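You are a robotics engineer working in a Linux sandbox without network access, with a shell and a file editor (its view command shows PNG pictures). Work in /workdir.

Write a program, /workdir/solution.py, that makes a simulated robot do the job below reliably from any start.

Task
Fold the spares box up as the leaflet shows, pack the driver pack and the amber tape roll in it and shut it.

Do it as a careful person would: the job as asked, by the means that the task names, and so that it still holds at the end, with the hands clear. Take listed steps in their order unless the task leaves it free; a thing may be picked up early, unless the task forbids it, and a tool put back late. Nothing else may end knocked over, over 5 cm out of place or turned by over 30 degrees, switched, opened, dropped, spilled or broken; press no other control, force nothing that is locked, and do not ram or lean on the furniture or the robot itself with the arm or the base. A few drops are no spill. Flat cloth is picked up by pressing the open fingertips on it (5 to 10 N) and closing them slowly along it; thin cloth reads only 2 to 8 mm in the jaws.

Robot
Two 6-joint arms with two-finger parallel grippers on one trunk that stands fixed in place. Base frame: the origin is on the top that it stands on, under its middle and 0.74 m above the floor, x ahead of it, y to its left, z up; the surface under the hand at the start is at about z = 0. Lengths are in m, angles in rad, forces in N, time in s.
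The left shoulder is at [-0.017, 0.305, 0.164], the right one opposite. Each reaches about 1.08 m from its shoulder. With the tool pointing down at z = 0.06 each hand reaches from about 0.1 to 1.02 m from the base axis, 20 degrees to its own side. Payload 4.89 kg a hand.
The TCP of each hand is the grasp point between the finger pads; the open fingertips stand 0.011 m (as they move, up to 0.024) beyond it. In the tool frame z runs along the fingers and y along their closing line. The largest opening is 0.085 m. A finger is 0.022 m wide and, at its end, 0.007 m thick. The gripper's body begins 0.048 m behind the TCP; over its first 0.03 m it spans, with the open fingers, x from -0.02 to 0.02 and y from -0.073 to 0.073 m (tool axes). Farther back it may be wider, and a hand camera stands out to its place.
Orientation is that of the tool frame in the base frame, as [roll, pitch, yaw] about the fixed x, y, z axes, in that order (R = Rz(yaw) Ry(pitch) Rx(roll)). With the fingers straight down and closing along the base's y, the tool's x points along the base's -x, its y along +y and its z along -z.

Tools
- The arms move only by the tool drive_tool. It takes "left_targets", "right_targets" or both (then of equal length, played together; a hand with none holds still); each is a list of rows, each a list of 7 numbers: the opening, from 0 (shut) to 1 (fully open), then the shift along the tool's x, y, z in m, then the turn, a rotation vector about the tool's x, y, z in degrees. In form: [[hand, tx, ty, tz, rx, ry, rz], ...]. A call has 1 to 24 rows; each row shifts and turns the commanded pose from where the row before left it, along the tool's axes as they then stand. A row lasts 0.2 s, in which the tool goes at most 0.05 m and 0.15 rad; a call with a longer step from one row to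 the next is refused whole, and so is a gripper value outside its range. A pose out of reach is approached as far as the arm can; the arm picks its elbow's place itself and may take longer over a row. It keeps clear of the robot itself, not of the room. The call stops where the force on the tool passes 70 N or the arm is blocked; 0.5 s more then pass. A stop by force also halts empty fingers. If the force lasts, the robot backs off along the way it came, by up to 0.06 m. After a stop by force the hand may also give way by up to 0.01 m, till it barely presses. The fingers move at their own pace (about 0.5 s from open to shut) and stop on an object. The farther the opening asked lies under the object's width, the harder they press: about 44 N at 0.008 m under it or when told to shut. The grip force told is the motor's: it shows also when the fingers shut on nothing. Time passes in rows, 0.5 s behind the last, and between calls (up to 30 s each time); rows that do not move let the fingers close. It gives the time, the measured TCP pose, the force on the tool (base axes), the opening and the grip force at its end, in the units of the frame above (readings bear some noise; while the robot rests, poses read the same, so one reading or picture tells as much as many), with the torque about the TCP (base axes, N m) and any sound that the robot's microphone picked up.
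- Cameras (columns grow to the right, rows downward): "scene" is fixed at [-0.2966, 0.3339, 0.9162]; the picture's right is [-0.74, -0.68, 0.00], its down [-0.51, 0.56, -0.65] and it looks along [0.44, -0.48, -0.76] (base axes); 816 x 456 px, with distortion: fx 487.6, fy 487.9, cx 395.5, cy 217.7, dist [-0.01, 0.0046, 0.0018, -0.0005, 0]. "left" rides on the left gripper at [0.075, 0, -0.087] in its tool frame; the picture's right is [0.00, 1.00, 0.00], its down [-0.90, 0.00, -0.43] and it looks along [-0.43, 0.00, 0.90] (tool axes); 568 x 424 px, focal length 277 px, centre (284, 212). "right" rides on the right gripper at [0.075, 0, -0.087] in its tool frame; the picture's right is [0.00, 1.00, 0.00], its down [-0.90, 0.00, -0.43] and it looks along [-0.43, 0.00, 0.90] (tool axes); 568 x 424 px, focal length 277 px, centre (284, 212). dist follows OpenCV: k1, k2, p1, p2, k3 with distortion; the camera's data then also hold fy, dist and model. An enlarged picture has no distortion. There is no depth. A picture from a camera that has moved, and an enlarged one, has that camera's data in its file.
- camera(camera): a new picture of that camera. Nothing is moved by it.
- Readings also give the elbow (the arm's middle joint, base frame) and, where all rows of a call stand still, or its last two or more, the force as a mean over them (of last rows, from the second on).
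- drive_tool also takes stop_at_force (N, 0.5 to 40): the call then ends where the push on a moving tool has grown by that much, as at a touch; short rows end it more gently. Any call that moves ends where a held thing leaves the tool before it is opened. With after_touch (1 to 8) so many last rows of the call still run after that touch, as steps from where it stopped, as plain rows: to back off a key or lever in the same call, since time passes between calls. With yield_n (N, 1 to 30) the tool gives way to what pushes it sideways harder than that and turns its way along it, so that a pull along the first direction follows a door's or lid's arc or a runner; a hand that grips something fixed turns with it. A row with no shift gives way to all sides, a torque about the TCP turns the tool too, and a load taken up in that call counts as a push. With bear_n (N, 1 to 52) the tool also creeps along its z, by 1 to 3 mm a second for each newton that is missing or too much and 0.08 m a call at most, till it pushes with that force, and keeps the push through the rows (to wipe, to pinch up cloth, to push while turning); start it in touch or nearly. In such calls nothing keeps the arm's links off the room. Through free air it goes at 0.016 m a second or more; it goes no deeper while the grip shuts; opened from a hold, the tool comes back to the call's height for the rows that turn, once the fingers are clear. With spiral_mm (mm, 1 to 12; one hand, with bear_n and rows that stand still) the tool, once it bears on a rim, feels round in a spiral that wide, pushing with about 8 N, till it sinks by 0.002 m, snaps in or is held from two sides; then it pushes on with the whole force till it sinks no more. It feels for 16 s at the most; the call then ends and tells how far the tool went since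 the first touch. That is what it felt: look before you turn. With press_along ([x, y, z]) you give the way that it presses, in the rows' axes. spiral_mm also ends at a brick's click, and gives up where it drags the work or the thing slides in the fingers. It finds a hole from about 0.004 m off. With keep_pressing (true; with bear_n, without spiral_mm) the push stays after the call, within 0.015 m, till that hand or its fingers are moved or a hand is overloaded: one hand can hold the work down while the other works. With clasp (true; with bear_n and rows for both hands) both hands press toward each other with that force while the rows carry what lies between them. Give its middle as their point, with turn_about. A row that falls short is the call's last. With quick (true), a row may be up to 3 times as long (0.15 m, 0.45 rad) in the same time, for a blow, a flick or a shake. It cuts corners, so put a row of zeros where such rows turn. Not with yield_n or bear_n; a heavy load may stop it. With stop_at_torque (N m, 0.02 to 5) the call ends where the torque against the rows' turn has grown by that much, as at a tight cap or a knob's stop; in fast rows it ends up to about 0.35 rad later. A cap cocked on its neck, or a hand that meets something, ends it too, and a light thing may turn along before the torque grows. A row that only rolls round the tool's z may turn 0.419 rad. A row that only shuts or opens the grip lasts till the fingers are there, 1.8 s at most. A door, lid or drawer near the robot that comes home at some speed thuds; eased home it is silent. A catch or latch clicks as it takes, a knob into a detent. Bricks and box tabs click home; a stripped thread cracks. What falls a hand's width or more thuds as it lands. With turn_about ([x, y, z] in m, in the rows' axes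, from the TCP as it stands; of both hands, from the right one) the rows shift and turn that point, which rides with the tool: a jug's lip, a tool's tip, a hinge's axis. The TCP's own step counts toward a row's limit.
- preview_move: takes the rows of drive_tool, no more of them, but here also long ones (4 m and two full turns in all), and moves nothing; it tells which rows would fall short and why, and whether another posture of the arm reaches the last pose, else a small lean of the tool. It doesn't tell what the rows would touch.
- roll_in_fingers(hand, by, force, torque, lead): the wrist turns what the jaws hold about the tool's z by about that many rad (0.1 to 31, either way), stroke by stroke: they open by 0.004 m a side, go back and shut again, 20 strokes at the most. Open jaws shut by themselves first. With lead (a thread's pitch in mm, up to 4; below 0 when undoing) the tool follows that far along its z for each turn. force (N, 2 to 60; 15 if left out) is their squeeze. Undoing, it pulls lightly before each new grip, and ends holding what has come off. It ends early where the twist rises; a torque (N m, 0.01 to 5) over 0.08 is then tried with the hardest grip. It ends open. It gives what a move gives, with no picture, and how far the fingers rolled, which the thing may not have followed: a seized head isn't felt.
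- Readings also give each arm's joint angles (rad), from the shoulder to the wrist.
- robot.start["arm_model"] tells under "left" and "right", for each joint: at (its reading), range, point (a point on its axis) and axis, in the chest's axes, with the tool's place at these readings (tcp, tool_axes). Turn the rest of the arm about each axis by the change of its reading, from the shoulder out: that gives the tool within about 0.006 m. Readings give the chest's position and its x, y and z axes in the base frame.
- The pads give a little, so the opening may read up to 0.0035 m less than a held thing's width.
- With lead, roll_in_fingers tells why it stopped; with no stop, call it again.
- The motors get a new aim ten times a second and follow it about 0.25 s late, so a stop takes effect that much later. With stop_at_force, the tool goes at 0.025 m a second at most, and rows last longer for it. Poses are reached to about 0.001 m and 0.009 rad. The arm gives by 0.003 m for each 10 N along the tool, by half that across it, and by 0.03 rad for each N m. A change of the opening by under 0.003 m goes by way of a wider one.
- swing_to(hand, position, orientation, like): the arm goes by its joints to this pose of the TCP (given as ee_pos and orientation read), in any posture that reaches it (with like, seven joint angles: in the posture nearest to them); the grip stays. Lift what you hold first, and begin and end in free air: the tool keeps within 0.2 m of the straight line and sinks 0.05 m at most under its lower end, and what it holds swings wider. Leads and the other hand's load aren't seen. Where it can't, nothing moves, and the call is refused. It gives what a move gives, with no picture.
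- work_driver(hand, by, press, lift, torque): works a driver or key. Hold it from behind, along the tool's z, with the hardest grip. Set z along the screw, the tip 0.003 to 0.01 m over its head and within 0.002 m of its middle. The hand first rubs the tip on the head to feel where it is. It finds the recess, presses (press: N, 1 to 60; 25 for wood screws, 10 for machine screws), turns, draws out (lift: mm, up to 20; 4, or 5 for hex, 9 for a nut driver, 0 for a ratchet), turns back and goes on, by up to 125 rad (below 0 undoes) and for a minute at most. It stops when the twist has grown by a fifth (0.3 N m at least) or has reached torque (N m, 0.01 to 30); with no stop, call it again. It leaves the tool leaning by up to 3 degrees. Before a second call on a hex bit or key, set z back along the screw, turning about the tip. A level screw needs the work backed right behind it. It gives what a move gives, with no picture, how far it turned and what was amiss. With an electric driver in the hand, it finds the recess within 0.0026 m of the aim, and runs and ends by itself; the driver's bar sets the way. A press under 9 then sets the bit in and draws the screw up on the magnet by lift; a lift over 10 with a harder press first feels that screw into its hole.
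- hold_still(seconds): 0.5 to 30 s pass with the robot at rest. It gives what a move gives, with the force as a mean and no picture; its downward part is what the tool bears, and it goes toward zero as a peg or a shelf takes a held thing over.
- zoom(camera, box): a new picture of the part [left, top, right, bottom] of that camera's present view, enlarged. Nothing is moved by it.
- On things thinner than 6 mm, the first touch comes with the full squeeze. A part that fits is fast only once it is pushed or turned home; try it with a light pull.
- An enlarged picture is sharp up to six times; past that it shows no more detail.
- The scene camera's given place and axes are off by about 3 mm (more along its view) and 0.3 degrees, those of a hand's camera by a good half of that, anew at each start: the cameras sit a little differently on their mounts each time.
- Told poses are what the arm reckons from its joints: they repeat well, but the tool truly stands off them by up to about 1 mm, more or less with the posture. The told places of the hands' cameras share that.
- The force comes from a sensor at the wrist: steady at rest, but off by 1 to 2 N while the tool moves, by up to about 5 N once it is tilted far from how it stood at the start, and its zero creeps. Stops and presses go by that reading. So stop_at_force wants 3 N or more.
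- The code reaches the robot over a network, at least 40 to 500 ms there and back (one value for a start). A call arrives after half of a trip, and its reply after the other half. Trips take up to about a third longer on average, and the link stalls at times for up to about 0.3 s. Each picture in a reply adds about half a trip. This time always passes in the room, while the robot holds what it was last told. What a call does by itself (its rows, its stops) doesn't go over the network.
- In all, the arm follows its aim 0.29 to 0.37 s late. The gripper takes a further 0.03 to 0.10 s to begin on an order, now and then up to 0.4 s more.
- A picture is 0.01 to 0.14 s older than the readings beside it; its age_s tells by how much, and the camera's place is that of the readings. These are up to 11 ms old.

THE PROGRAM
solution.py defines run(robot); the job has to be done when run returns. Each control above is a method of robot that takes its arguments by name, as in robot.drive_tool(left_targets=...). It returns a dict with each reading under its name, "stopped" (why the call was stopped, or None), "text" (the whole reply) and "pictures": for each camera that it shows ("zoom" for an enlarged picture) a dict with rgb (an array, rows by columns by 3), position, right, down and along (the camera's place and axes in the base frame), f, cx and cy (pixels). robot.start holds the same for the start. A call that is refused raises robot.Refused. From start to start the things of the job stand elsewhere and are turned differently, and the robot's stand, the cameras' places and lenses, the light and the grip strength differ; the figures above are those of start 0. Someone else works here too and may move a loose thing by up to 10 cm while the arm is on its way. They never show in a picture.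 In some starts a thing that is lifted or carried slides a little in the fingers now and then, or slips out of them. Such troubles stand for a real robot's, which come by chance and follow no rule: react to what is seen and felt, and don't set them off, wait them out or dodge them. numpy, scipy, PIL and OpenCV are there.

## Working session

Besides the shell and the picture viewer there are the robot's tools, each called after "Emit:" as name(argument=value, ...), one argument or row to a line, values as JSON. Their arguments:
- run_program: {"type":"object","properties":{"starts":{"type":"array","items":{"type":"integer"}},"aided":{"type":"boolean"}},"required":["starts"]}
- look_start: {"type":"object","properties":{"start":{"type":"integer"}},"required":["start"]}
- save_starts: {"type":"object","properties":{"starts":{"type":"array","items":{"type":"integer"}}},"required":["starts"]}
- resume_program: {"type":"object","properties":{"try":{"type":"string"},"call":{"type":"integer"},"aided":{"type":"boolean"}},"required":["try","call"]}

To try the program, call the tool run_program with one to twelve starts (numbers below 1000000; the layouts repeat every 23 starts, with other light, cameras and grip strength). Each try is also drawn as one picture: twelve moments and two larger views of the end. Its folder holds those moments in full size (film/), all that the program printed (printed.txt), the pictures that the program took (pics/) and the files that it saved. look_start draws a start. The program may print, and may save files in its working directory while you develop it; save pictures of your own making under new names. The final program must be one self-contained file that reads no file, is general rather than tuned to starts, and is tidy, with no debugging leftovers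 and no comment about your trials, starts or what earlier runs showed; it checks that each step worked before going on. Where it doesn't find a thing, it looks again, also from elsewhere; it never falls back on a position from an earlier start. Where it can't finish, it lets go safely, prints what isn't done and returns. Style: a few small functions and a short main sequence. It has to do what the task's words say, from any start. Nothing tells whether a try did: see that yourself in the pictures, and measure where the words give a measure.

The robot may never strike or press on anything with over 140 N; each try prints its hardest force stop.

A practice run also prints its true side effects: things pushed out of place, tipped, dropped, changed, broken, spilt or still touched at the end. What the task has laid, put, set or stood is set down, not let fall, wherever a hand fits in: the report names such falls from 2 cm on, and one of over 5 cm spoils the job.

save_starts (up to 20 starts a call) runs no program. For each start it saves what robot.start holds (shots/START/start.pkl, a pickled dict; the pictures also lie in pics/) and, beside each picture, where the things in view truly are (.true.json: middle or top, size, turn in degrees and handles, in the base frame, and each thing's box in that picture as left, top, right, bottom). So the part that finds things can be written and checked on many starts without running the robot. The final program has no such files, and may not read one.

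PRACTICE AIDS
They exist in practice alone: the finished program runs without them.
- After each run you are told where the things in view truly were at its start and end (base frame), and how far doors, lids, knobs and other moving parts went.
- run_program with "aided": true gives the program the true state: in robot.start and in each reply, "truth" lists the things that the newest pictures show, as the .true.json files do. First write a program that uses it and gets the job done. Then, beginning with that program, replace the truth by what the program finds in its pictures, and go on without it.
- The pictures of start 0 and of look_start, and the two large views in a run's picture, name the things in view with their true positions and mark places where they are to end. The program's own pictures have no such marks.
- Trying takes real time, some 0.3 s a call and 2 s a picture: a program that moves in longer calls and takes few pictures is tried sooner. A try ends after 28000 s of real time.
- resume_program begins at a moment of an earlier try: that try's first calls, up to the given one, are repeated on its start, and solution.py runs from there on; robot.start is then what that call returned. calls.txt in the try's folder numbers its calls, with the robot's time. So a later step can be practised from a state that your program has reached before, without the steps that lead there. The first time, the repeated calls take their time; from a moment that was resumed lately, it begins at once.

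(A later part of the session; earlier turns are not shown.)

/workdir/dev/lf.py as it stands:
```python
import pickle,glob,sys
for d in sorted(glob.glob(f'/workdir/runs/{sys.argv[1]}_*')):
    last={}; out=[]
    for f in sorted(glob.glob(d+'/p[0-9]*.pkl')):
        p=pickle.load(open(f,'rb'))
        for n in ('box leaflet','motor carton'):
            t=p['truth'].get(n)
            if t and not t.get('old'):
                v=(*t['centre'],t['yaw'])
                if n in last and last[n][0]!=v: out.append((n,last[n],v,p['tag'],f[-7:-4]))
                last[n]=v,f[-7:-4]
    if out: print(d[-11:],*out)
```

Emit:
run_program(
  starts=[83,92,93,95,97,98,99,101,103,104,106,110],
  aided=true,
)

```text
start 83: the program ran to its end; ended at 1117 s after 478 calls; force stops 2, the hardest at 70 N; side effects: none; picture: runs/121_start83/film.png
truly, at the start (base frame, m): spares box middle [0.078, 0.233, 0.002], turned 158.0 degrees; driver pack middle [0.307, 0.521, 0.009], turned -8.0 degrees; spares box inside top [0.078, 0.231, 0.003], turned 158.0 degrees; amber tape roll middle [0.162, 0.622, 0.008], turned 63.0 degrees; box leaflet middle [0.492, 0.183, 0.133], turned -99.0 degrees; spares box left back ear middle [0.142, 0.092, 0.002], turned to 0.0 degrees (shut 90.0, open 0.0); spares box left side middle [0.182, 0.191, 0.002], turned to -0.0 degrees (shut 90.0, open 0.0); spares box left front ear middle [0.222, 0.291, 0.002], turned to -0.0 degrees (shut 90.0, open 0.0); spares box left lid wing middle [0.093, -0.002, 0.002], turned to 0.0 degrees (shut 90.0, open 0.0)
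truly, at the end (base frame, m): spares box inside top [0.27, -0.129, 0.003], turned 5.0 degrees; spares box lid middle [0.269, -0.123, 0.053], turned to 91.9 degrees (shut 90.0, open 0.0); spares box right lid wing middle [0.349, -0.119, 0.034], turned to 95.4 degrees (shut 90.0, open 0.0); spares box right side middle [0.356, -0.122, 0.027], turned to 89.3 degrees (shut 90.0, open 0.0); spares box back wall middle [0.262, -0.048, 0.027], turned to 87.5 degrees (shut 90.0, open 0.0); spares box wall top middle [0.277, -0.209, 0.053], turned to 90.3 degrees (shut 90.0, open 0.0); spares box left lid wing middle [0.188, -0.135, 0.034], turned to 89.2 degrees (shut 90.0, open 0.0); spares box left side middle [0.184, -0.139, 0.027], turned to 89.7 degrees (shut 90.0, open 0.0); spares box lid flap middle [0.277, -0.2, 0.033], turned to 87.7 degrees (shut 90.0, open 0.0); spares box left back ear middle [0.205, -0.058, 0.027], turned to 89.4 degrees (shut 90.0, open 0.0); spares box inner wall middle [0.277, -0.205, 0.027], turned to 88.9 degrees (shut 90.0, open 0.0); spares box front wall middle [0.278, -0.212, 0.027], turned to 89.4 degrees (shut 90.0, open 0.0); box leaflet middle [0.492, 0.183, 0.133], turned -99.0 degrees
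truly, parts that move: spares box left back ear turns from 90 (shut) to 0 (open) degrees: 0 at the start, -19.4 to 149 on the way, 89.4 at the end; spares box left side turns from 90 (shut) to 0 (open) degrees: -0 at the start, -0 to 143.1 on the way, 89.7 at the end; spares box left front ear turns from 90 (shut) to 0 (open) degrees: -0 at the start, -19.4 to 142.5 on the way, 89.6 at the end; spares box left lid wing turns from 90 (shut) to 0 (open) degrees: 0 at the start, 0 to 154.4 on the way, 89.2 at the end; spares box back wall turns from 90 (shut) to 0 (open) degrees: -0 at the start, -0.5 to 90.5 on the way, 87.5 at the end; spares box lid turns from 90 (shut) to 0 (open) degrees: -0 at the start, -2.6 to 91.9 on the way, 91.9 at the end; spares box right back ear turns from 90 (shut) to 0 (open) degrees: 0 at the start, -10.8 to 149.2 on the way, 89.4 at the end; spares box right side turns from 90 (shut) to 0 (open) degrees: -0 at the start, -0 to 139.8 on the way, 89.3 at the end

start 92: the program ran to its end; ended at 1372 s after 609 calls; force stops 1, the hardest at 70 N; side effects: none; picture: runs/121_start92/film.png
truly, at the start (base frame, m): spares box middle [0.103, -0.196, 0.002], turned -158.0 degrees; driver pack middle [0.032, 0.099, 0.009], turned 91.0 degrees; spares box inside top [0.103, -0.198, 0.003], turned -158.0 degrees; amber tape roll middle [0.291, 0.201, 0.008], turned 78.0 degrees; box leaflet middle [0.397, -0.109, 0.133], turned -86.0 degrees; spares box left lid wing middle [0.278, -0.353, 0.002], turned to 0.0 degrees (shut 90.0, open 0.0); spares box lid flap middle [0.22, -0.479, 0.002], turned to 0.0 degrees (shut 90.0, open 0.0); spares box lid middle [0.183, -0.389, 0.002], turned to 0.0 degrees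 (shut 90.0, open 0.0); spares box left back ear middle [0.247, -0.252, 0.002], turned to 0.0 degrees (shut 90.0, open 0.0); spares box left side middle [0.206, -0.153, 0.002], turned to 0.0 degrees (shut 90.0, open 0.0); spares box left front ear middle [0.165, -0.054, 0.002], turned to -0.0 degrees (shut 90.0, open 0.0); motor carton middle [0.63, -0.74, 0.06], turned -94.0 degrees; spares box back wall middle [0.144, -0.295, 0.002], turned to -0.0 degrees (shut 90.0, open 0.0)
truly, at the end (base frame, m): spares box middle [0.056, -0.152, 0.002], turned 109.0 degrees; spares box wall top middle [0.131, -0.127, 0.053], turned to 88.3 degrees (shut 90.0, open 0.0); spares box lid middle [0.05, -0.154, 0.053], turned to 92.1 degrees (shut 90.0, open 0.0); spares box lid flap middle [0.123, -0.129, 0.032], turned to 87.5 degrees (shut 90.0, open 0.0); spares box inner wall middle [0.127, -0.128, 0.028], turned to 90.9 degrees (shut 90.0, open 0.0); spares box front wall middle [0.134, -0.125, 0.027], turned to 89.4 degrees (shut 90.0, open 0.0); spares box left lid wing middle [0.079, -0.229, 0.033], turned to 96.0 degrees (shut 90.0, open 0.0); spares box left side middle [0.085, -0.234, 0.027], turned to 90.1 degrees (shut 90.0, open 0.0); spares box right lid wing middle [0.026, -0.076, 0.033], turned to 89.6 degrees (shut 90.0, open 0.0); spares box right side middle [0.028, -0.07, 0.027], turned to 89.2 degrees (shut 90.0, open 0.0); spares box back wall middle [-0.022, -0.179, 0.027], turned to 87.5 degrees (shut 90.0, open 0.0); box leaflet middle [0.397, -0.109, 0.133], turned -86.0 degrees
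truly, parts that move: spares box left lid wing turns from 90 (shut) to 0 (open) degrees: 0 at the start, 0 to 160.6 on the way, 96 at the end; spares box lid flap turns from 90 (shut) to 0 (open) degrees: 0 at the start, 0 to 125 on the way, 87.5 at the end; spares box lid turns from 90 (shut) to 0 (open) degrees: 0 at the start, -2.7 to 92.1 on the way, 92.1 at the end; spares box left back ear turns from 90 (shut) to 0 (open) degrees: 0 at the start, -20.9 to 150.6 on the way, 89.5 at the end; spares box left side turns from 90 (shut) to 0 (open) degrees: 0 at the start, 0 to 143.6 on the way, 90.1 at the end; spares box left front ear turns from 90 (shut) to 0 (open) degrees: -0 at the start, -20.9 to 143 on the way, 89.6 at the end; spares box back wall turns from 90 (shut) to 0 (open) degrees: -0 at the start, -0.3 to 90.5 on the way, 87.5 at the end; spares box right side turns from 90 (shut) to 0 (open) degrees: 0 at the start, 0 to 142.2 on the way, 89.2 at the end

start 93: the program ran to its end; ended at 1272 s after 570 calls; force stops 0; side effects: none; picture: runs/121_start93/film.png
truly, at the start (base frame, m): spares box middle [0.02, -0.24, 0.002], turned -18.0 degrees; spares box inside top [0.02, -0.238, 0.003], turned -18.0 degrees; amber tape roll middle [0.115, -0.649, 0.008], turned 26.0 degrees; spares box right lid wing middle [0.181, -0.068, 0.002], turned to 0.0 degrees (shut 90.0, open 0.0)
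truly, at the end (base frame, m): spares box middle [0.181, -0.088, 0.002], turned 113.0 degrees; spares box lid middle [0.174, -0.091, 0.053], turned to 92.3 degrees (shut 90.0, open 0.0); spares box back wall middle [0.105, -0.12, 0.027], turned to 87.5 degrees (shut 90.0, open 0.0); spares box right lid wing middle [0.145, -0.014, 0.033], turned to 89.2 degrees (shut 90.0, open 0.0); spares box left lid wing middle [0.209, -0.163, 0.033], turned to 94.9 degrees (shut 90.0, open 0.0); spares box wall top middle [0.253, -0.057, 0.053], turned to 87.6 degrees (shut 90.0, open 0.0); spares box right side middle [0.147, -0.008, 0.027], turned to 89.4 degrees (shut 90.0, open 0.0); spares box left side middle [0.215, -0.168, 0.027], turned to 90.2 degrees (shut 90.0, open 0.0); spares box lid flap middle [0.246, -0.061, 0.032], turned to 87.4 degrees (shut 90.0, open 0.0); spares box inner wall middle [0.25, -0.059, 0.028], turned to 91.6 degrees (shut 90.0, open 0.0); spares box front wall middle [0.256, -0.056, 0.027], turned to 89.4 degrees (shut 90.0, open 0.0); box leaflet middle [-0.285, -0.273, 0.133], turned 86.0 degrees
truly, parts that move: spares box right lid wing turns from 90 (shut) to 0 (open) degrees: 0 at the start, 0 to 158.7 on the way, 89.2 at the end; spares box back wall turns from 90 (shut) to 0 (open) degrees: -0 at the start, -1.3 to 90.5 on the way, 87.5 at the end; spares box right back ear turns from 90 (shut) to 0 (open) degrees: 0 at the start, -14 to 149.4 on the way, 89.4 at the end; spares box lid turns from 90 (shut) to 0 (open) degrees: 0 at the start, -30.6 to 92.3 on the way, 92.3 at the end; spares box right side turns from 90 (shut) to 0 (open) degrees: 0 at the start, 0 to 141.4 on the way, 89.4 at the end; spares box left back ear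 turns from 90 (shut) to 0 (open) degrees: 0 at the start, -13.9 to 150.7 on the way, 89.5 at the end; spares box left side turns from 90 (shut) to 0 (open) degrees: 0 at the start, 0 to 141.3 on the way, 90.2 at the end; spares box left lid wing turns from 90 (shut) to 0 (open) degrees: 0 at the start, 0 to 158.9 on the way, 94.9 at the end

start 95: the program ran to its end; ended at 1119 s after 479 calls; force stops 0; side effects: none; picture: runs/121_start95/film.png
truly, at the start (base frame, m): spares box middle [0.179, -0.08, 0.002], turned -146.0 degrees; driver pack middle [0.31, 0.153, 0.009], turned 61.0 degrees; spares box inside top [0.18, -0.081, 0.003], turned -146.0 degrees; amber tape roll middle [0.125, 0.164, 0.008], turned 0.0 degrees; box leaflet middle [0.539, -0.031, 0.133], turned -72.0 degrees; spares box left lid wing middle [0.383, -0.198, 0.002], turned to 0.0 degrees (shut 90.0, open 0.0); spares box left back ear middle [0.332, -0.105, 0.002], turned to 0.0 degrees (shut 90.0, open 0.0); spares box lid middle [0.297, -0.253, 0.002], turned to 0.0 degrees (shut 90.0, open 0.0); spares box lid flap middle [0.352, -0.333, 0.002], turned to 0.0 degrees (shut 90.0, open 0.0); spares box left side middle [0.272, -0.016, 0.002], turned to 0.0 degrees (shut 90.0, open 0.0); spares box back wall middle [0.24, -0.168, 0.002], turned to -0.0 degrees (shut 90.0, open 0.0)
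truly, at the end (base frame, m): spares box lid middle [0.262, 0.068, 0.054], turned to 91.7 degrees (shut 90.0, open 0.0); spares box left lid wing middle [0.342, 0.073, 0.034], turned to 95.0 degrees (shut 90.0, open 0.0); spares box left side middle [0.348, 0.077, 0.027], turned to 89.5 degrees (shut 90.0, open 0.0); spares box wall top middle [0.26, 0.154, 0.053], turned to 90.4 degrees (shut 90.0, open 0.0); spares box right lid wing middle [0.18, 0.071, 0.034], turned to 89.8 degrees (shut 90.0, open 0.0); spares box back wall middle [0.263, -0.007, 0.027], turned to 87.5 degrees (shut 90.0, open 0.0); spares box right side middle [0.175, 0.074, 0.027], turned to 89.4 degrees (shut 90.0, open 0.0); spares box lid flap middle [0.26, 0.146, 0.034], turned to 87.9 degrees (shut 90.0, open 0.0); spares box inner wall middle [0.26, 0.15, 0.027], turned to 88.8 degrees (shut 90.0, open 0.0); spares box front wall middle [0.26, 0.157, 0.027], turned to 89.4 degrees (shut 90.0, open 0.0); box leaflet middle [0.539, -0.031, 0.133], turned -72.0 degrees
truly, parts that move: spares box left lid wing turns from 90 (shut) to 0 (open) degrees: 0 at the start, 0 to 158.9 on the way, 95 at the end; spares box left back ear turns from 90 (shut) to 0 (open) degrees: 0 at the start, -18.1 to 152.5 on the way, 89.4 at the end; spares box lid turns from 90 (shut) to 0 (open) degrees: 0 at the start, -2.6 to 91.7 on the way, 91.7 at the end; spares box lid flap turns from 90 (shut) to 0 (open) degrees: 0 at the start, 0 to 129 on the way, 87.9 at the end; spares box left side turns from 90 (shut) to 0 (open) degrees: 0 at the start, 0 to 142.6 on the way, 89.5 at the end; spares box back wall turns from 90 (shut) to 0 (open) degrees: -0 at the start, -0.3 to 90.5 on the way, 87.5 at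 the end; spares box right back ear turns from 90 (shut) to 0 (open) degrees: 0 at the start, -14.4 to 150.9 on the way, 89.8 at the end; spares box right side turns from 90 (shut) to 0 (open) degrees: 0 at the start, 0 to 141.5 on the way, 89.4 at the end

start 97: the program ran to its end; ended at 1553 s after 584 calls; force stops 0; side effects: none; picture: runs/121_start97/film.png
truly, at the start (base frame, m): spares box middle [0.085, -0.178, 0.002], turned -158.0 degrees; driver pack middle [0.192, 0.1, 0.009], turned -141.0 degrees; spares box inside top [0.086, -0.18, 0.003], turned -158.0 degrees; amber tape roll middle [0.067, 0.233, 0.008], turned 121.0 degrees; box leaflet middle [0.42, -0.084, 0.133], turned -80.0 degrees; motor carton middle [0.63, -0.74, 0.06], turned -94.0 degrees; spares box left lid wing middle [0.26, -0.337, 0.002], turned to 0.0 degrees (shut 90.0, open 0.0)
truly, at the end (base frame, m): spares box middle [0.109, 0.241, 0.002], turned 107.0 degrees; spares box inside top [0.108, 0.24, 0.003], turned 107.0 degrees; spares box wall top middle [0.184, 0.264, 0.053], turned to 90.1 degrees (shut 90.0, open 0.0); spares box left lid wing middle [0.13, 0.162, 0.034], turned to 90.6 degrees (shut 90.0, open 0.0); spares box lid middle [0.102, 0.239, 0.053], turned to 91.9 degrees (shut 90.0, open 0.0); spares box left side middle [0.135, 0.158, 0.027], turned to 89.8 degrees (shut 90.0, open 0.0); spares box lid flap middle [0.176, 0.262, 0.033], turned to 87.7 degrees (shut 90.0, open 0.0); spares box front wall middle [0.187, 0.265, 0.027], turned to 89.4 degrees (shut 90.0, open 0.0); spares box inner wall middle [0.181, 0.263, 0.027], turned to 89.1 degrees (shut 90.0, open 0.0); spares box back wall middle [0.03,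 0.216, 0.027], turned to 87.5 degrees (shut 90.0, open 0.0); spares box right lid wing middle [0.082, 0.317, 0.034], turned to 94.6 degrees (shut 90.0, open 0.0); spares box right side middle [0.084, 0.323, 0.027], turned to 89.8 degrees (shut 90.0, open 0.0); box leaflet middle [0.42, -0.084, 0.133], turned -80.0 degrees
truly, parts that move: spares box left lid wing turns from 90 (shut) to 0 (open) degrees: 0 at the start, 0 to 160.6 on the way, 90.6 at the end; spares box left side turns from 90 (shut) to 0 (open) degrees: 0 at the start, 0 to 144.1 on the way, 89.8 at the end; spares box left back ear turns from 90 (shut) to 0 (open) degrees: 0 at the start, -22.2 to 150.8 on the way, 89.6 at the end; spares box back wall turns from 90 (shut) to 0 (open) degrees: -0 at the start, -0.6 to 90.5 on the way, 87.5 at the end; spares box lid turns from 90 (shut) to 0 (open) degrees: 0 at the start, -2.7 to 91.9 on the way, 91.9 at the end; spares box right back ear turns from 90 (shut) to 0 (open) degrees: 0 at the start, -14.2 to 150.5 on the way, 89.4 at the end; spares box left front ear turns from 90 (shut) to 0 (open) degrees: -0 at the start, -22.2 to 139 on the way, 89.6 at the end; spares box front wall turns from 90 (shut) to 0 (open) degrees: -0 at the start, -0.3 to 90.5 on the way, 89.4 at the end

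start 98: the program ran to its end; ended at 1159 s after 453 calls; force stops 1, the hardest at 70 N; side effects: none; picture: runs/121_start98/film.png
truly, at the start (base frame, m): spares box middle [0.222, 0.001, 0.002], turned -37.0 degrees; driver pack middle [0.051, -0.194, 0.009], turned -41.0 degrees; spares box inside top [0.223, 0.003, 0.003], turned -37.0 degrees; amber tape roll middle [0.325, -0.196, 0.008], turned 6.0 degrees; spares box right lid wing middle [0.431, 0.109, 0.002], turned to 0.0 degrees (shut 90.0, open 0.0); spares box right back ear middle [0.375, 0.019, 0.002], turned to 0.0 degrees (shut 90.0, open 0.0); spares box lid flap middle [0.407, 0.246, 0.002], turned to 0.0 degrees (shut 90.0, open 0.0); spares box lid middle [0.348, 0.168, 0.002], turned to -0.0 degrees (shut 90.0, open 0.0); spares box back wall middle [0.286, 0.087, 0.002], turned to -0.0 degrees (shut 90.0, open 0.0); spares box right side middle [0.311, -0.066, 0.002], turned to 0.0 degrees (shut 90.0, open 0.0)
truly, at the end (base frame, m): spares box lid middle [0.295, -0.039, 0.053], turned to 92.1 degrees (shut 90.0, open 0.0); spares box left lid wing middle [0.212, -0.038, 0.033], turned to 88.7 degrees (shut 90.0, open 0.0); spares box wall top middle [0.29, -0.124, 0.052], turned to 91.8 degrees (shut 90.0, open 0.0); spares box left side middle [0.208, -0.042, 0.027], turned to 89.5 degrees (shut 90.0, open 0.0); spares box back wall middle [0.299, 0.037, 0.027], turned to 87.5 degrees (shut 90.0, open 0.0); spares box lid flap middle [0.291, -0.116, 0.033], turned to 87.6 degrees (shut 90.0, open 0.0); spares box right lid wing middle [0.374, -0.046, 0.034], turned to 96.2 degrees (shut 90.0, open 0.0); spares box inner wall middle [0.291, -0.121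, 0.027], turned to 87.4 degrees (shut 90.0, open 0.0); spares box front wall middle [0.29, -0.128, 0.027], turned to 89.4 degrees (shut 90.0, open 0.0); spares box right side middle [0.381, -0.05, 0.027], turned to 89.5 degrees (shut 90.0, open 0.0)
truly, parts that move: spares box right lid wing turns from 90 (shut) to 0 (open) degrees: 0 at the start, 0 to 160.7 on the way, 96.2 at the end; spares box right back ear turns from 90 (shut) to 0 (open) degrees: 0 at the start, -25.9 to 149.8 on the way, 89.4 at the end; spares box lid flap turns from 90 (shut) to 0 (open) degrees: 0 at the start, 0 to 128.7 on the way, 87.6 at the end; spares box lid turns from 90 (shut) to 0 (open) degrees: -0 at the start, -2.7 to 92.1 on the way, 92.1 at the end; spares box back wall turns from 90 (shut) to 0 (open) degrees: -0 at the start, -0.3 to 90.5 on the way, 87.5 at the end; spares box right side turns from 90 (shut) to 0 (open) degrees: 0 at the start, 0 to 145.5 on the way, 89.5 at the end; spares box left back ear turns from 90 (shut) to 0 (open) degrees: 0 at the start, -19.8 to 150.1 on the way, 89.4 at the end; spares box right front ear turns from 90 (shut) to 0 (open) degrees: -0 at the start, -26 to 141.3 on the way, 89.6 at the end

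start 99: the program ran to its end; ended at 1075 s after 495 calls; force stops 1, the hardest at 70 N; side effects: none; picture: runs/121_start99/film.png
truly, at the start (base frame, m): spares box middle [0.065, -0.162, 0.002], turned -180.0 degrees; driver pack middle [0.177, 0.211, 0.009], turned -152.0 degrees; spares box inside top [0.065, -0.164, 0.003], turned -180.0 degrees; amber tape roll middle [0.257, 0.037, 0.008], turned 112.0 degrees; box leaflet middle [0.484, -0.175, 0.133], turned -70.0 degrees; motor carton middle [0.63, -0.74, 0.06], turned -94.0 degrees
truly, at the end (base frame, m): spares box middle [0.336, 0.172, 0.002], turned 144.0 degrees; spares box right lid wing middle [0.269, 0.217, 0.034], turned to 93.8 degrees (shut 90.0, open 0.0); spares box lid middle [0.332, 0.166, 0.054], turned to 91.7 degrees (shut 90.0, open 0.0); spares box right side middle [0.266, 0.223, 0.027], turned to 89.3 degrees (shut 90.0, open 0.0); spares box back wall middle [0.287, 0.105, 0.027], turned to 87.5 degrees (shut 90.0, open 0.0); spares box wall top middle [0.383, 0.235, 0.053], turned to 90.2 degrees (shut 90.0, open 0.0); spares box right back ear middle [0.243, 0.143, 0.027], turned to 89.4 degrees (shut 90.0, open 0.0); spares box left lid wing middle [0.4, 0.12, 0.034], turned to 90.3 degrees (shut 90.0, open 0.0); spares box lid flap middle [0.378, 0.228, 0.034], turned to 87.9 degrees (shut 90.0, open 0.0); spares box left side middle [0.406, 0.12, 0.027], turned to 89.3 degrees (shut 90.0, open 0.0); spares box inner wall middle [0.38, 0.232, 0.027], turned to 89.0 degrees (shut 90.0, open 0.0); spares box front wall middle [0.385, 0.238, 0.027], turned to 89.4 degrees (shut 90.0, open 0.0); box leaflet middle [0.484, -0.175, 0.133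], turned -70.0 degrees
truly, parts that move: spares box left side turns from 90 (shut) to 0 (open) degrees: 0 at the start, 0 to 142.7 on the way, 89.3 at the end; spares box front wall turns from 90 (shut) to 0 (open) degrees: -0 at the start, -1 to 90.5 on the way, 89.4 at the end; spares box back wall turns from 90 (shut) to 0 (open) degrees: -0 at the start, -0.3 to 90.5 on the way, 87.5 at the end; spares box left front ear turns from 90 (shut) to 0 (open) degrees: -0 at the start, -18.4 to 146.3 on the way, 89.6 at the end; spares box wall top turns from 90 (shut) to 0 (open) degrees: -0 at the start, -0 to 96.5 on the way, 90.2 at the end; spares box left back ear turns from 90 (shut) to 0 (open) degrees: 0 at the start, -18.4 to 151.2 on the way, 89.4 at the end; spares box right side turns from 90 (shut) to 0 (open) degrees: 0 at the start, 0 to 143.3 on the way, 89.3 at the end; spares box inner wall turns from 90 (shut) to 0 (open) degrees: -0 at the start, -0 to 108.6 on the way, 89 at the end

start 101: the program ran to its end; ended at 939 s after 431 calls; force stops 0; side effects: none; picture: runs/121_start101/film.png
truly, at the start (base frame, m): spares box middle [0.227, 0.001, 0.002], turned 156.0 degrees; spares box inside top [0.227, -0.001, 0.003], turned 156.0 degrees; amber tape roll middle [0.025, 0.176, 0.008], turned 64.0 degrees; box leaflet middle [0.515, -0.018, 0.133], turned -84.0 degrees; spares box left front ear middle [0.374, 0.052, 0.002], turned to -0.0 degrees (shut 90.0, open 0.0); spares box left side middle [0.329, -0.046, 0.002], turned to 0.0 degrees (shut 90.0, open 0.0); spares box front wall middle [0.272, 0.099, 0.002], turned to -0.0 degrees (shut 90.0, open 0.0); spares box wall top middle [0.284, 0.125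, 0.002], turned to -0.0 degrees (shut 90.0, open 0.0); spares box inner wall middle [0.296, 0.151, 0.002], turned to -0.0 degrees (shut 90.0, open 0.0); spares box left back ear middle [0.285, -0.143, 0.002], turned to 0.0 degrees (shut 90.0, open 0.0); spares box back wall middle [0.183, -0.097, 0.002], turned to -0.0 degrees (shut 90.0, open 0.0); spares box right front ear middle [0.17, 0.145, 0.002], turned to -0.0 degrees (shut 90.0, open 0.0); spares box left lid wing middle [0.232, -0.235, 0.002], turned to 0.0 degrees (shut 90.0, open 0.0); spares box right side middle [0.125, 0.047, 0.002], turned to 0.0 degrees (shut 90.0, open 0.0)
truly, at the end (base frame, m): spares box inside top [0.296, 0.051, 0.003], turned -177.0 degrees; spares box lid middle [0.296, 0.046, 0.054], turned to 91.6 degrees (shut 90.0, open 0.0); spares box right lid wing middle [0.215, 0.046, 0.034], turned to 93.6 degrees (shut 90.0, open 0.0); box leaflet middle [0.515, -0.018, 0.133], turned -84.0 degrees; spares box wall top middle [0.292, 0.132, 0.052], turned to 92.3 degrees (shut 90.0, open 0.0); spares box right side middle [0.209, 0.049, 0.027], turned to 89.5 degrees (shut 90.0, open 0.0); spares box back wall middle [0.3, -0.03, 0.027], turned to 87.5 degrees (shut 90.0, open 0.0); spares box lid flap middle [0.293, 0.123, 0.034], turned to 88.0 degrees (shut 90.0, open 0.0); spares box left lid wing middle [0.378, 0.053, 0.034], turned to 90.7 degrees (shut 90.0, open 0.0); spares box inner wall middle [0.293, 0.128, 0.027], turned to 86.9 degrees (shut 90.0, open 0.0); spares box front wall middle [0.292, 0.135, 0.027], turned to 89.4 degrees (shut 90.0, open 0.0); spares box left side middle [0.383, 0.057, 0.027], turned to 89.6 degrees (shut 90.0, open 0.0)
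truly, parts that move: spares box left front ear turns from 90 (shut) to 0 (open) degrees: -0 at the start, -14.8 to 137.8 on the way, 89.6 at the end; spares box left side turns from 90 (shut) to 0 (open) degrees: 0 at the start, 0 to 141.7 on the way, 89.6 at the end; spares box front wall turns from 90 (shut) to 0 (open) degrees: -0 at the start, -0.1 to 90.5 on the way, 89.4 at the end; spares box wall top turns from 90 (shut) to 0 (open) degrees: -0 at the start, -0 to 97.3 on the way, 92.3 at the end; spares box inner wall turns from 90 (shut) to 0 (open) degrees: -0 at the start, -0 to 107.7 on the way, 86.9 at the end; spares box left back ear turns from 90 (shut) to 0 (open) degrees: 0 at the start, -14.8 to 149.5 on the way, 89.4 at the end; spares box back wall turns from 90 (shut) to 0 (open) degrees: -0 at the start, -0.5 to 90.5 on the way, 87.5 at the end; spares box right front ear turns from 90 (shut) to 0 (open) degrees: -0 at the start, -10.1 to 143 on the way, 89.6 at the end

start 103: the program ran to its end; ended at 1348 s after 562 calls; force stops 0; side effects: box driver was dropped, not set down; driver pack was let fall 10 cm into its place; picture: runs/121_start103/film.png
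truly, at the start (base frame, m): spares box middle [0.087, -0.202, 0.002], turned 150.0 degrees; driver pack middle [0.162, 0.053, 0.009], turned 115.0 degrees; spares box inside top [0.086, -0.203, 0.003], turned 150.0 degrees; amber tape roll middle [0.163, 0.164, 0.008], turned 148.0 degrees; box leaflet middle [0.431, -0.23, 0.133], turned -98.0 degrees; motor carton middle [0.63, -0.74, 0.06], turned -94.0 degrees; spares box left side middle [0.183, -0.259, 0.002], turned to 0.0 degrees (shut 90.0, open 0.0)
truly, at the end (base frame, m): spares box middle [0.381, 0.173, 0.002], turned 135.0 degrees; spares box lid middle [0.376, 0.167, 0.054], turned to 91.7 degrees (shut 90.0, open 0.0); spares box right lid wing middle [0.321, 0.227, 0.034], turned to 94.0 degrees (shut 90.0, open 0.0); spares box right side middle [0.32, 0.234, 0.027], turned to 89.6 degrees (shut 90.0, open 0.0); spares box wall top middle [0.437, 0.228, 0.052], turned to 93.0 degrees (shut 90.0, open 0.0); spares box left lid wing middle [0.437, 0.112, 0.034], turned to 90.5 degrees (shut 90.0, open 0.0); spares box right back ear middle [0.285, 0.158, 0.027], turned to 89.4 degrees (shut 90.0, open 0.0); spares box back wall middle [0.323, 0.114, 0.027], turned to 87.5 degrees (shut 90.0, open 0.0); spares box left side middle [0.443, 0.112, 0.027], turned to 89.6 degrees (shut 90.0, open 0.0); spares box lid flap middle [0.431, 0.222, 0.034], turned to 87.9 degrees (shut 90.0, open 0.0); spares box inner wall middle [0.434, 0.226, 0.027], turned to 86.2 degrees (shut 90.0, open 0.0); spares box front wall middle [0.439, 0.231, 0.027], turned to 89.5 degrees (shut 90.0, open 0.0); box leaflet middle [0.431, -0.23, 0.133], turned -98.0 degrees
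truly, parts that move: spares box left side turns from 90 (shut) to 0 (open) degrees: 0 at the start, 0 to 143.1 on the way, 89.6 at the end; spares box left front ear turns from 90 (shut) to 0 (open) degrees: -0 at the start, -19.4 to 146.9 on the way, 89.6 at the end; spares box inner wall turns from 90 (shut) to 0 (open) degrees: -0 at the start, -0 to 100.4 on the way, 86.2 at the end; spares box wall top turns from 90 (shut) to 0 (open) degrees: -0 at the start, -0 to 97.4 on the way, 93 at the end; spares box front wall turns from 90 (shut) to 0 (open) degrees: -0 at the start, -1.1 to 90.5 on the way, 89.5 at the end; spares box left back ear turns from 90 (shut) to 0 (open) degrees: 0 at the start, -19.4 to 149.3 on the way, 89.4 at the end; spares box right side turns from 90 (shut) to 0 (open) degrees: 0 at the start, 0 to 143.6 on the way, 89.6 at the end; spares box back wall turns from 90 (shut) to 0 (open) degrees: -0 at the start, -0.5 to 90.5 on the way, 87.5 at the end

start 104: the program ran to its end; ended at 1159 s after 494 calls; force stops 1, the hardest at 70 N; side effects: none; picture: runs/121_start104/film.png
truly, at the start (base frame, m): spares box middle [0.082, 0.158, 0.002], turned -179.0 degrees; driver pack middle [0.211, 0.404, 0.009], turned 177.0 degrees; amber tape roll middle [0.285, 0.263, 0.008], turned -175.0 degrees; box leaflet middle [0.49, 0.103, 0.133], turned -109.0 degrees; spares box left back ear middle [0.196, 0.054, 0.002], turned to 0.0 degrees (shut 90.0, open 0.0); spares box left lid wing middle [0.188, -0.052, 0.002], turned to 0.0 degrees (shut 90.0, open 0.0); spares box left side middle [0.194, 0.161, 0.002], turned to 0.0 degrees (shut 90.0, open 0.0)
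truly, at the end (base frame, m): spares box middle [0.257, 0.139, 0.002], turned 173.0 degrees; spares box lid middle [0.256, 0.132, 0.053], turned to 92.0 degrees (shut 90.0, open 0.0); spares box wall top middle [0.267, 0.217, 0.052], turned to 92.4 degrees (shut 90.0, open 0.0); spares box lid flap middle [0.266, 0.209, 0.033], turned to 87.6 degrees (shut 90.0, open 0.0); spares box inner wall middle [0.266, 0.213, 0.027], turned to 86.8 degrees (shut 90.0, open 0.0); spares box front wall middle [0.267, 0.22, 0.027], turned to 89.4 degrees (shut 90.0, open 0.0); spares box right lid wing middle [0.176, 0.146, 0.034], turned to 93.6 degrees (shut 90.0, open 0.0); spares box left lid wing middle [0.338, 0.125, 0.034], turned to 90.3 degrees (shut 90.0, open 0.0); spares box back wall middle [0.246, 0.057, 0.027], turned to 87.5 degrees (shut 90.0, open 0.0); spares box left front ear middle [0.324, 0.21, 0.027], turned to 89.6 degrees (shut 90.0, open 0.0); spares box left back ear middle [0.305, 0.054, 0.027], turned to 89.4 degrees (shut 90.0, open 0.0); spares box left side middle [0.343, 0.128, 0.027], turned to 89.6 degrees (shut 90.0, open 0.0); spares box right side middle [0.171, 0.15, 0.027], turned to 89.6 degrees (shut 90.0, open 0.0); box leaflet middle [0.49, 0.103, 0.133], turned -109.0 degrees
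truly, parts that move: spares box left back ear turns from 90 (shut) to 0 (open) degrees: 0 at the start, -18.5 to 149.2 on the way, 89.4 at the end; spares box left lid wing turns from 90 (shut) to 0 (open) degrees: 0 at the start, 0 to 159.4 on the way, 90.3 at the end; spares box left side turns from 90 (shut) to 0 (open) degrees: 0 at the start, 0 to 142.7 on the way, 89.6 at the end; spares box front wall turns from 90 (shut) to 0 (open) degrees: -0 at the start, -0.1 to 90.5 on the way, 89.4 at the end; spares box back wall turns from 90 (shut) to 0 (open) degrees: -0 at the start, -0.4 to 90.5 on the way, 87.5 at the end; spares box right side turns from 90 (shut) to 0 (open) degrees: 0 at the start, 0 to 141.8 on the way, 89.6 at the end; spares box wall top turns from 90 (shut) to 0 (open) degrees: -0 at the start, -0 to 97.6 on the way, 92.4 at the end; spares box right front ear turns from 90 (shut) to 0 (open) degrees: -0 at the start, -15 to 139 on the way, 89.6 at the end

start 106: the program ran to its end; ended at 1135 s after 460 calls; force stops 1, the hardest at 70 N; side effects: none; picture: runs/121_start106/film.png
truly, at the start (base frame, m): spares box middle [0.078, 0.233, 0.002], turned 158.0 degrees; driver pack middle [0.307, 0.521, 0.009], turned -8.0 degrees; spares box inside top [0.078, 0.231, 0.003], turned 158.0 degrees; amber tape roll middle [0.162, 0.622, 0.008], turned 63.0 degrees; box leaflet middle [0.492, 0.183, 0.133], turned -99.0 degrees; spares box left back ear middle [0.142, 0.092, 0.002], turned to 0.0 degrees (shut 90.0, open 0.0); spares box left side middle [0.182, 0.191, 0.002], turned to -0.0 degrees (shut 90.0, open 0.0); spares box left lid wing middle [0.093, -0.002, 0.002], turned to 0.0 degrees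 (shut 90.0, open 0.0); spares box left front ear middle [0.222, 0.291, 0.002], turned to -0.0 degrees (shut 90.0, open 0.0)
truly, at the end (base frame, m): spares box middle [0.256, 0.022, 0.002], turned -172.0 degrees; spares box inside top [0.257, 0.021, 0.003], turned -172.0 degrees; spares box wall top middle [0.246, 0.1, 0.053], turned to 89.8 degrees (shut 90.0, open 0.0); spares box left lid wing middle [0.338, 0.03, 0.034], turned to 90.4 degrees (shut 90.0, open 0.0); spares box left side middle [0.342, 0.034, 0.027], turned to 89.4 degrees (shut 90.0, open 0.0); spares box lid flap middle [0.247, 0.092, 0.033], turned to 87.7 degrees (shut 90.0, open 0.0); spares box front wall middle [0.245, 0.103, 0.027], turned to 89.4 degrees (shut 90.0, open 0.0); spares box inner wall middle [0.246, 0.096, 0.027], turned to 89.4 degrees (shut 90.0, open 0.0); spares box lid middle [0.257, 0.015, 0.053], turned to 91.9 degrees (shut 90.0, open 0.0); box leaflet middle [0.492, 0.183, 0.133], turned -99.0 degrees; spares box back wall middle [0.268, -0.06, 0.027], turned to 87.5 degrees (shut 90.0, open 0.0); spares box right lid wing middle [0.177, 0.007, 0.034], turned to 92.7 degrees (shut 90.0, open 0.0); spares box right side middle [0.17, 0.01, 0.027], turned to 89.4 degrees (shut 90.0, open 0.0)
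truly, parts that move: spares box left back ear turns from 90 (shut) to 0 (open) degrees: 0 at the start, -22.8 to 148.6 on the way, 89.4 at the end; spares box left side turns from 90 (shut) to 0 (open) degrees: -0 at the start, -0 to 144.3 on the way, 89.4 at the end; spares box left lid wing turns from 90 (shut) to 0 (open) degrees: 0 at the start, 0 to 160.5 on the way, 90.4 at the end; spares box left front ear turns from 90 (shut) to 0 (open) degrees: -0 at the start, -22.8 to 140.1 on the way, 89.6 at the end; spares box back wall turns from 90 (shut) to 0 (open) degrees: -0 at the start, -0.5 to 90.5 on the way, 87.5 at the end; spares box lid turns from 90 (shut) to 0 (open) degrees: -0 at the start, -2.7 to 91.9 on the way, 91.9 at the end; spares box right back ear turns from 90 (shut) to 0 (open) degrees: 0 at the start, -11.4 to 152.1 on the way, 89.4 at the end; spares box right side turns from 90 (shut) to 0 (open) degrees: -0 at the start, -0 to 140.1 on the way, 89.4 at the end

start 110: the program ran to its end; ended at 1045 s after 452 calls; force stops 0; side effects: none; picture: runs/121_start110/film.png
truly, at the start (base frame, m): spares box middle [0.161, -0.044, 0.002], turned 173.0 degrees; spares box inside top [0.161, -0.045, 0.003], turned 173.0 degrees; amber tape roll middle [0.254, 0.224, 0.008], turned -159.0 degrees; box leaflet middle [0.532, -0.064, 0.133], turned -70.0 degrees; spares box left front ear middle [0.285, 0.05, 0.002], turned to -0.0 degrees (shut 90.0, open 0.0); spares box left side middle [0.273, -0.057, 0.002], turned to 0.0 degrees (shut 90.0, open 0.0); clogged hot end middle [0.38, 1.07, 0.06], turned -90.0 degrees; spares box left back ear middle [0.26, -0.163, 0.002], turned to 0.0 degrees (shut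 90.0, open 0.0); spares box front wall middle [0.174, 0.063, 0.002], turned to -0.0 degrees (shut 90.0, open 0.0); spares box wall top middle [0.177, 0.092, 0.002], turned to -0.0 degrees (shut 90.0, open 0.0); spares box inner wall middle [0.181, 0.12, 0.002], turned to -0.0 degrees (shut 90.0, open 0.0); new hot end middle [0.38, 1.11, 0.06], turned -90.0 degrees
truly, at the end (base frame, m): spares box middle [0.259, -0.177, 0.002], turned -133.0 degrees; spares box lid middle [0.264, -0.182, 0.054], turned to 91.4 degrees (shut 90.0, open 0.0); spares box right lid wing middle [0.205, -0.239, 0.034], turned to 90.3 degrees (shut 90.0, open 0.0); spares box wall top middle [0.202, -0.123, 0.053], turned to 89.2 degrees (shut 90.0, open 0.0); spares box right side middle [0.199, -0.24, 0.027], turned to 89.2 degrees (shut 90.0, open 0.0); spares box left lid wing middle [0.317, -0.12, 0.034], turned to 93.3 degrees (shut 90.0, open 0.0); spares box lid flap middle [0.208, -0.129, 0.034], turned to 88.1 degrees (shut 90.0, open 0.0); spares box left side middle [0.318, -0.113, 0.027], turned to 89.2 degrees (shut 90.0, open 0.0); spares box inner wall middle [0.204, -0.126, 0.028], turned to 90.0 degrees (shut 90.0, open 0.0); spares box front wall middle [0.199, -0.121, 0.027], turned to 89.4 degrees (shut 90.0, open 0.0); spares box back wall middle [0.319, -0.233, 0.027], turned to 87.4 degrees (shut 90.0, open 0.0); box leaflet middle [0.536, -0.068, 0.133], turned -70.0 degrees
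truly, parts that move: spares box left front ear turns from 90 (shut) to 0 (open) degrees: -0 at the start, -12.5 to 140.7 on the way, 89.6 at the end; spares box left side turns from 90 (shut) to 0 (open) degrees: 0 at the start, 0 to 140.6 on the way, 89.2 at the end; spares box left back ear turns from 90 (shut) to 0 (open) degrees: 0 at the start, -12.4 to 150.6 on the way, 89.4 at the end; spares box front wall turns from 90 (shut) to 0 (open) degrees: -0 at the start, -0.1 to 90.6 on the way, 89.4 at the end; spares box wall top turns from 90 (shut) to 0 (open) degrees: -0 at the start, -0 to 97.6 on the way, 89.2 at the end; spares box inner wall turns from 90 (shut) to 0 (open) degrees: -0 at the start, -0 to 107.9 on the way, 90 at the end; spares box back wall turns from 90 (shut) to 0 (open) degrees: -0 at the start, -0.2 to 90.5 on the way, 87.4 at the end; spares box lid turns from 90 (shut) to 0 (open) degrees: 0 at the start, -2.7 to 91.4 on the way, 91.4 at the end
```

```bash
cd /workdir; dev/s 121; python3 dev/lf.py 121; grep -v "<plan>" runs/121_start103/log.txt | tail -32 | cut -c1-170
```

```text
[83=14] 6.4,-1.7,0.6 walls [-0.55 1. ] x -0.07 0.78 clutter 0 slide {t=93 left passed its limit a [0.1248 0.2109 0.029 ]} S- S+ FE- FE+ slide BE- slide BE+ hook<RIM=45/49> tuck cc slide W+ flap slide W- loosen pack roll shut {t=1078 right passed its limit  [ 0.2774 -0.2224  0.0745]} [end t 1116.7 cpu 64] err 2.2
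[92=0] -0.7,0.3,0.4 walls [-1. 1.] x -0.105 0.73 clutter 0 slide pack S- S+ slide FE- BE+ slide slide FE+ slide BE- hook<RIM=1/48> slide tuck cc slide pack roll W- slide flap slide W+ loosen pack [lost] pack roll slide shut {t=1330 left passed its limit a [ 0.144  -0.1228  0.0748]} [end t 1371.8 cpu 85] err 1.9
[93=1] leaflet None None walls [-1. 0.505] x -0.07 0.3 clutter 0 slide S- S+ BE+ slide FE- BE- slide FE+ slide hook(n4 a1.00) tuck cc slide W+ slide slide pack W- slide flap slide loosen<LID=-12/0> pack<LID=-14/0> roll<LID=-14/0> slide<LID=-14/0> shut [end t 1271.3 cpu 84] err 3.4
[95=3] -0.8,0.0,0.0 walls [-1. 1.] x -0.06 0.785 clutter 0 slide roll S- S+ FE- BE- slide pack FE+ BE+ hook tuck cc W- slide W+ flap loosen pack roll slide shut [end t 1117.6 cpu 55] err 2.5
[97=5] 1.2,-0.2,0.8 walls [-1. 1.] x -0.105 0.73 clutter 0 slide S- slide S+ slide FE- FE+ BE- slide pack BE+ slide roll hook tuck pack cc slide W- flap slide W+ loosen pack [lost] pack roll slide shut [end t 1551.2 cpu 84] err 2.4
[98=6] None walls [-1. 1.] x -0.07 0.4 clutter 0 S+ slide roll [carried True 0.0] [lost] S-(n2 a0.93) FE- FE+ BE- BE+ hook tuck cc slide W- W+ flap loosen {t=942 left passed its limit  [0.2248 0.1882 0.0427]} [FAILED in fold : the left arm was held up (stopped in row 1 (right hand): the] loosen pack roll shut [end t 1157.2 cpu 53] err 1.8
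[99=7] 7.2,2.3,0.4 walls [-1. 1.] x -0.105 0.73 clutter 0 slide pack roll {t=152 right passed its limit [ 0.1413 -0.0275  0.0259]} S- slide pack S+ FE- FE+ BE- slide BE+ hook tuck cc W- W+ slide flap loosen pack roll shut [end t 1074.5 cpu 58] err 1.4
[101=9] 3.8,-1.4,0.8 walls [-1. 1.] x -0.06 0.775 clutter 0 slide S- S+ FE- FE+ BE- slide BE+ hook tuck cc W- W+ slide flap loosen pack roll shut [end t 938.4 cpu 56] err 2.9
[103=11] -0.2,-2.5,0.4 walls [-1. 1.] x -0.105 0.73 clutter 0 slide pack roll slide S- slide pack roll S+ FE- FE+ BE- BE+ hook(n4 a1.00) slide tuck pack cc W- W+ slide flap loosen pack {t=1188 left the held thing left the tool; the comman heard: thud [0.34} [carried True 0.0] [lost] pack roll shut [end t 1346.3 cpu 80] err 2.0
[104=12] -1.0,1.0,1.0 walls [-0.705 1. ] x -0.11 0.73 clutter 0 slide pack roll {t=142 left passed its limit  [0.1234 0.2079 0.0262]} S- S+ BE- slide FE- FE+ BE+ slide hook tuck cc W- W+ slide flap loosen pack [lost] pack roll shut [end t 1158.4 cpu 56] err 2.0
[106=14] 2.0,0.6,0.6 walls [-0.555 1. ] x -0.07 0.775 clutter 0 slide {t=95 left passed its limit a [0.1228 0.2136 0.0288]} S- S+ FE- FE+ slide BE- BE+ hook tuck cc W- slide W+ flap loosen pack roll slide shut [end t 1133.8 cpu 58] err 1.4
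[110=18] -1.3,2.3,0.4 walls [-1. 1.] x -0.06 0.785 clutter 0 S- slide S+ FE- FE+ BE- BE+ hook slide tuck cc W- flap slide W+ loosen pack pack roll shut [end t 1043.6 cpu 61] err 1.8
21_start110 ('box leaflet', ((0.532, -0.064, 0.133, -70.0), '076'), (0.536, -0.068, 0.133, -70.0), 'carry amber tape roll', '080')
   <pack p67> [  0.343   0.379 116.2  ] -1.4,-2.7,-0.8
    ! t=917 left  heard: click, click 
   <t=936 p71 0.370,0.174,129 n=2 a=1.00> e=-0.1,1.3,0.2 S-=90/90 S+=90/90 FE+=90/90 FR=90/90 RIM=95/90 IN=85/89
# wing-
   <t=995 p75 0.372,0.172,128 n=2 a=1.00> e=-0.0,0.6,0.2 W-=96/98
# wing+
   <t=1061 p79 0.371,0.174,129 n=2 a=1.00> e=-0.9,0.9,0.2 W+=0/95
# slide
   <goal> [  0.375   0.169 135.313]
   <t=1089 p83 0.375,0.169,135 n=2 a=1.00> e=-0.2,0.3,0.3 W+=94/95
# flap
   <t=1134 p87 0.376,0.169,135 n=2 a=1.00> e=-0.2,1.0,0.3 FL=0/70
# loosen
   <t=1167 p91 0.377,0.169,136 n=2 a=1.00> e=-0.3,0.6,0.5 BK=9/7 LID=-3/0 W-=90/93 FL=69/69
# carry driver pack
   <pack p92> [  0.341   0.379 111.4  ] -0.5,-0.9,-5.6
    ! t=1188 left stopped in row 6 (left hand): the held thing left the tool; the comman heard: thud [0.3488 0.185  0.098 ]
  carried True 0.0
   <pack p93> [  0.358   0.2   129.8  ] -3.3,-3.8,-1.2
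  lost
   <t=1199 p95 0.377,0.169,136 n=2 a=1.00> e=-0.7,0.3,0.5 
# carry driver pack
   <pack p96> [  0.356   0.2   131.6  ] -2.0,-2.3,0.6
   <pack p97> [  0.35    0.189 136.2  ] -0.0,-2.8,0.2
   <t=1233 p99 0.377,0.170,136 n=2 a=1.00> e=0.7,1.0,0.5 
# carry amber tape roll
   <roll p100> [0.52 0.42 5.8 ] -0.0,-0.0,24.8
   <roll p101> [0.406 0.14  1.6  ] -2.2,0.0,64.6
   <t=1269 p103 0.378,0.170,136 n=2 a=1.00> e=0.0,0.3,0.5 
# shut
   <t=1346 p107 0.381,0.173,135 n=2 a=1.00> e=-0.3,-0.1,0.3 BK=88/88 LID=92/92 FL=88/78
end t 1346.3 cpu 80
```

```bash
cd /workdir && awk '$2>1166 && $2<1195' runs/121_start103/calls.txt; cat runs/121_start103/printed.txt | head; grep -h -B3 -A3 "carried True" runs/1[01]*/log.txt runs/121_start98/log.txt | grep -v "<plan>" | grep -E "carried|!" | cut -c1-160; grep "<plan>" runs/121_start103/log.txt | tail -8; ls runs/121_start103
```

```text
475 1166.9 s hold_still
476 1167.3 s camera
477 1167.8 s camera
478 1172.4 s drive_tool
479 1175.0 s drive_tool
480 1176.3 s hold_still
481 1176.7 s camera
482 1178.8 s drive_tool
483 1180.1 s hold_still
484 1182.3 s drive_tool
485 1184.9 s drive_tool
486 1187.8 s drive_tool
487 1189.0 s drive_tool
488 1191.3 s drive_tool
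489 1192.6 s hold_still
490 1193.0 s camera
    ! t=900 left stopped in row 17 (left hand): the held thing left the tool; the comma heard: thud [0.181  0.0543 0.1223]
  carried True 0.0
    ! t=1053 left stopped in row 13 (left hand): the held thing left the tool; the comma heard: thud [0.3538 0.2814 0.1334]
  carried True 0.0
    ! t=458 right stopped in row 18 (right hand): the held thing left the tool; the comm heard: thud [0.3433 0.0076 0.3343]
  carried True 0.0
  carried True 0.0
   <plan> left [  0.361   0.38  116.8  ] [  0.62   0.34 116.8 ] lean 0
   <plan> left [0.48 0.38 0.  ] [ 0.52  0.42 16.  ] lean 0
   <plan> left [  0.624   0.338 117.4  ] [  0.34   0.38 117.4 ] lean 0
   <plan> left [  0.343   0.379 116.2  ] [  0.349   0.185 135.513] lean 0
   <plan> left [  0.358   0.2   129.8  ] [  0.35    0.185 135.513] lean 0
   <plan> left [  0.358   0.2   129.8  ] [  0.35    0.185 135.513] lean 0
   <plan> left [0.52 0.42 0.  ] [  0.405   0.142 315.513] lean 0
   <plan> left [0.52 0.42 0.  ] [  0.405   0.142 315.513] lean 0
calls.txt
film
film.png
log.txt
p000.pkl
p001.pkl
p002.pkl
p003.pkl
p004.pkl
p005.pkl
p006.pkl
p007.pkl
p008.pkl
p009.pkl
p010.pkl
p011.pkl
p012.pkl
p013.pkl
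p014.pkl
p015.pkl
p016.pkl
p017.pkl
p018.pkl
p019.pkl
p020.pkl
p021.pkl
p022.pkl
p023.pkl
p024.pkl
p025.pkl
p026.pkl
p027.pkl
p028.pkl
p029.pkl
p030.pkl
p031.pkl
p032.pkl
p033.pkl
p034.pkl
p035.pkl
p036.pkl
p037.pkl
p038.pkl
p039.pkl
p040.pkl
p041.pkl
p042.pkl
p043.pkl
p044.pkl
p045.pkl
p046.pkl
p047.pkl
p048.pkl
p049.pkl
p050.pkl
p051.pkl
p052.pkl
p053.pkl
p054.pkl
p055.pkl
p056.pkl
p057.pkl
p058.pkl
p059.pkl
p060.pkl
p061.pkl
p062.pkl
p063.pkl
p064.pkl
p065.pkl
p066.pkl
p067.pkl
p068.pkl
p069.pkl
p070.pkl
p071.pkl
p072.pkl
p073.pkl
p074.pkl
p075.pkl
p076.pkl
p077.pkl
p078.pkl
p079.pkl
p080.pkl
p081.pkl
p082.pkl
p083.pkl
p084.pkl
p085.pkl
p086.pkl
p087.pkl
p088.pkl
p089.pkl
p090.pkl
p091.pkl
p092.pkl
p093.pkl
p094.pkl
p095.pkl
p096.pkl
p097.pkl
p098.pkl
p099.pkl
p100.pkl
p101.pkl
p102.pkl
p103.pkl
p104.pkl
p105.pkl
p106.pkl
p107.pkl
pics
printed.txt
room.pkl
solution.py
```

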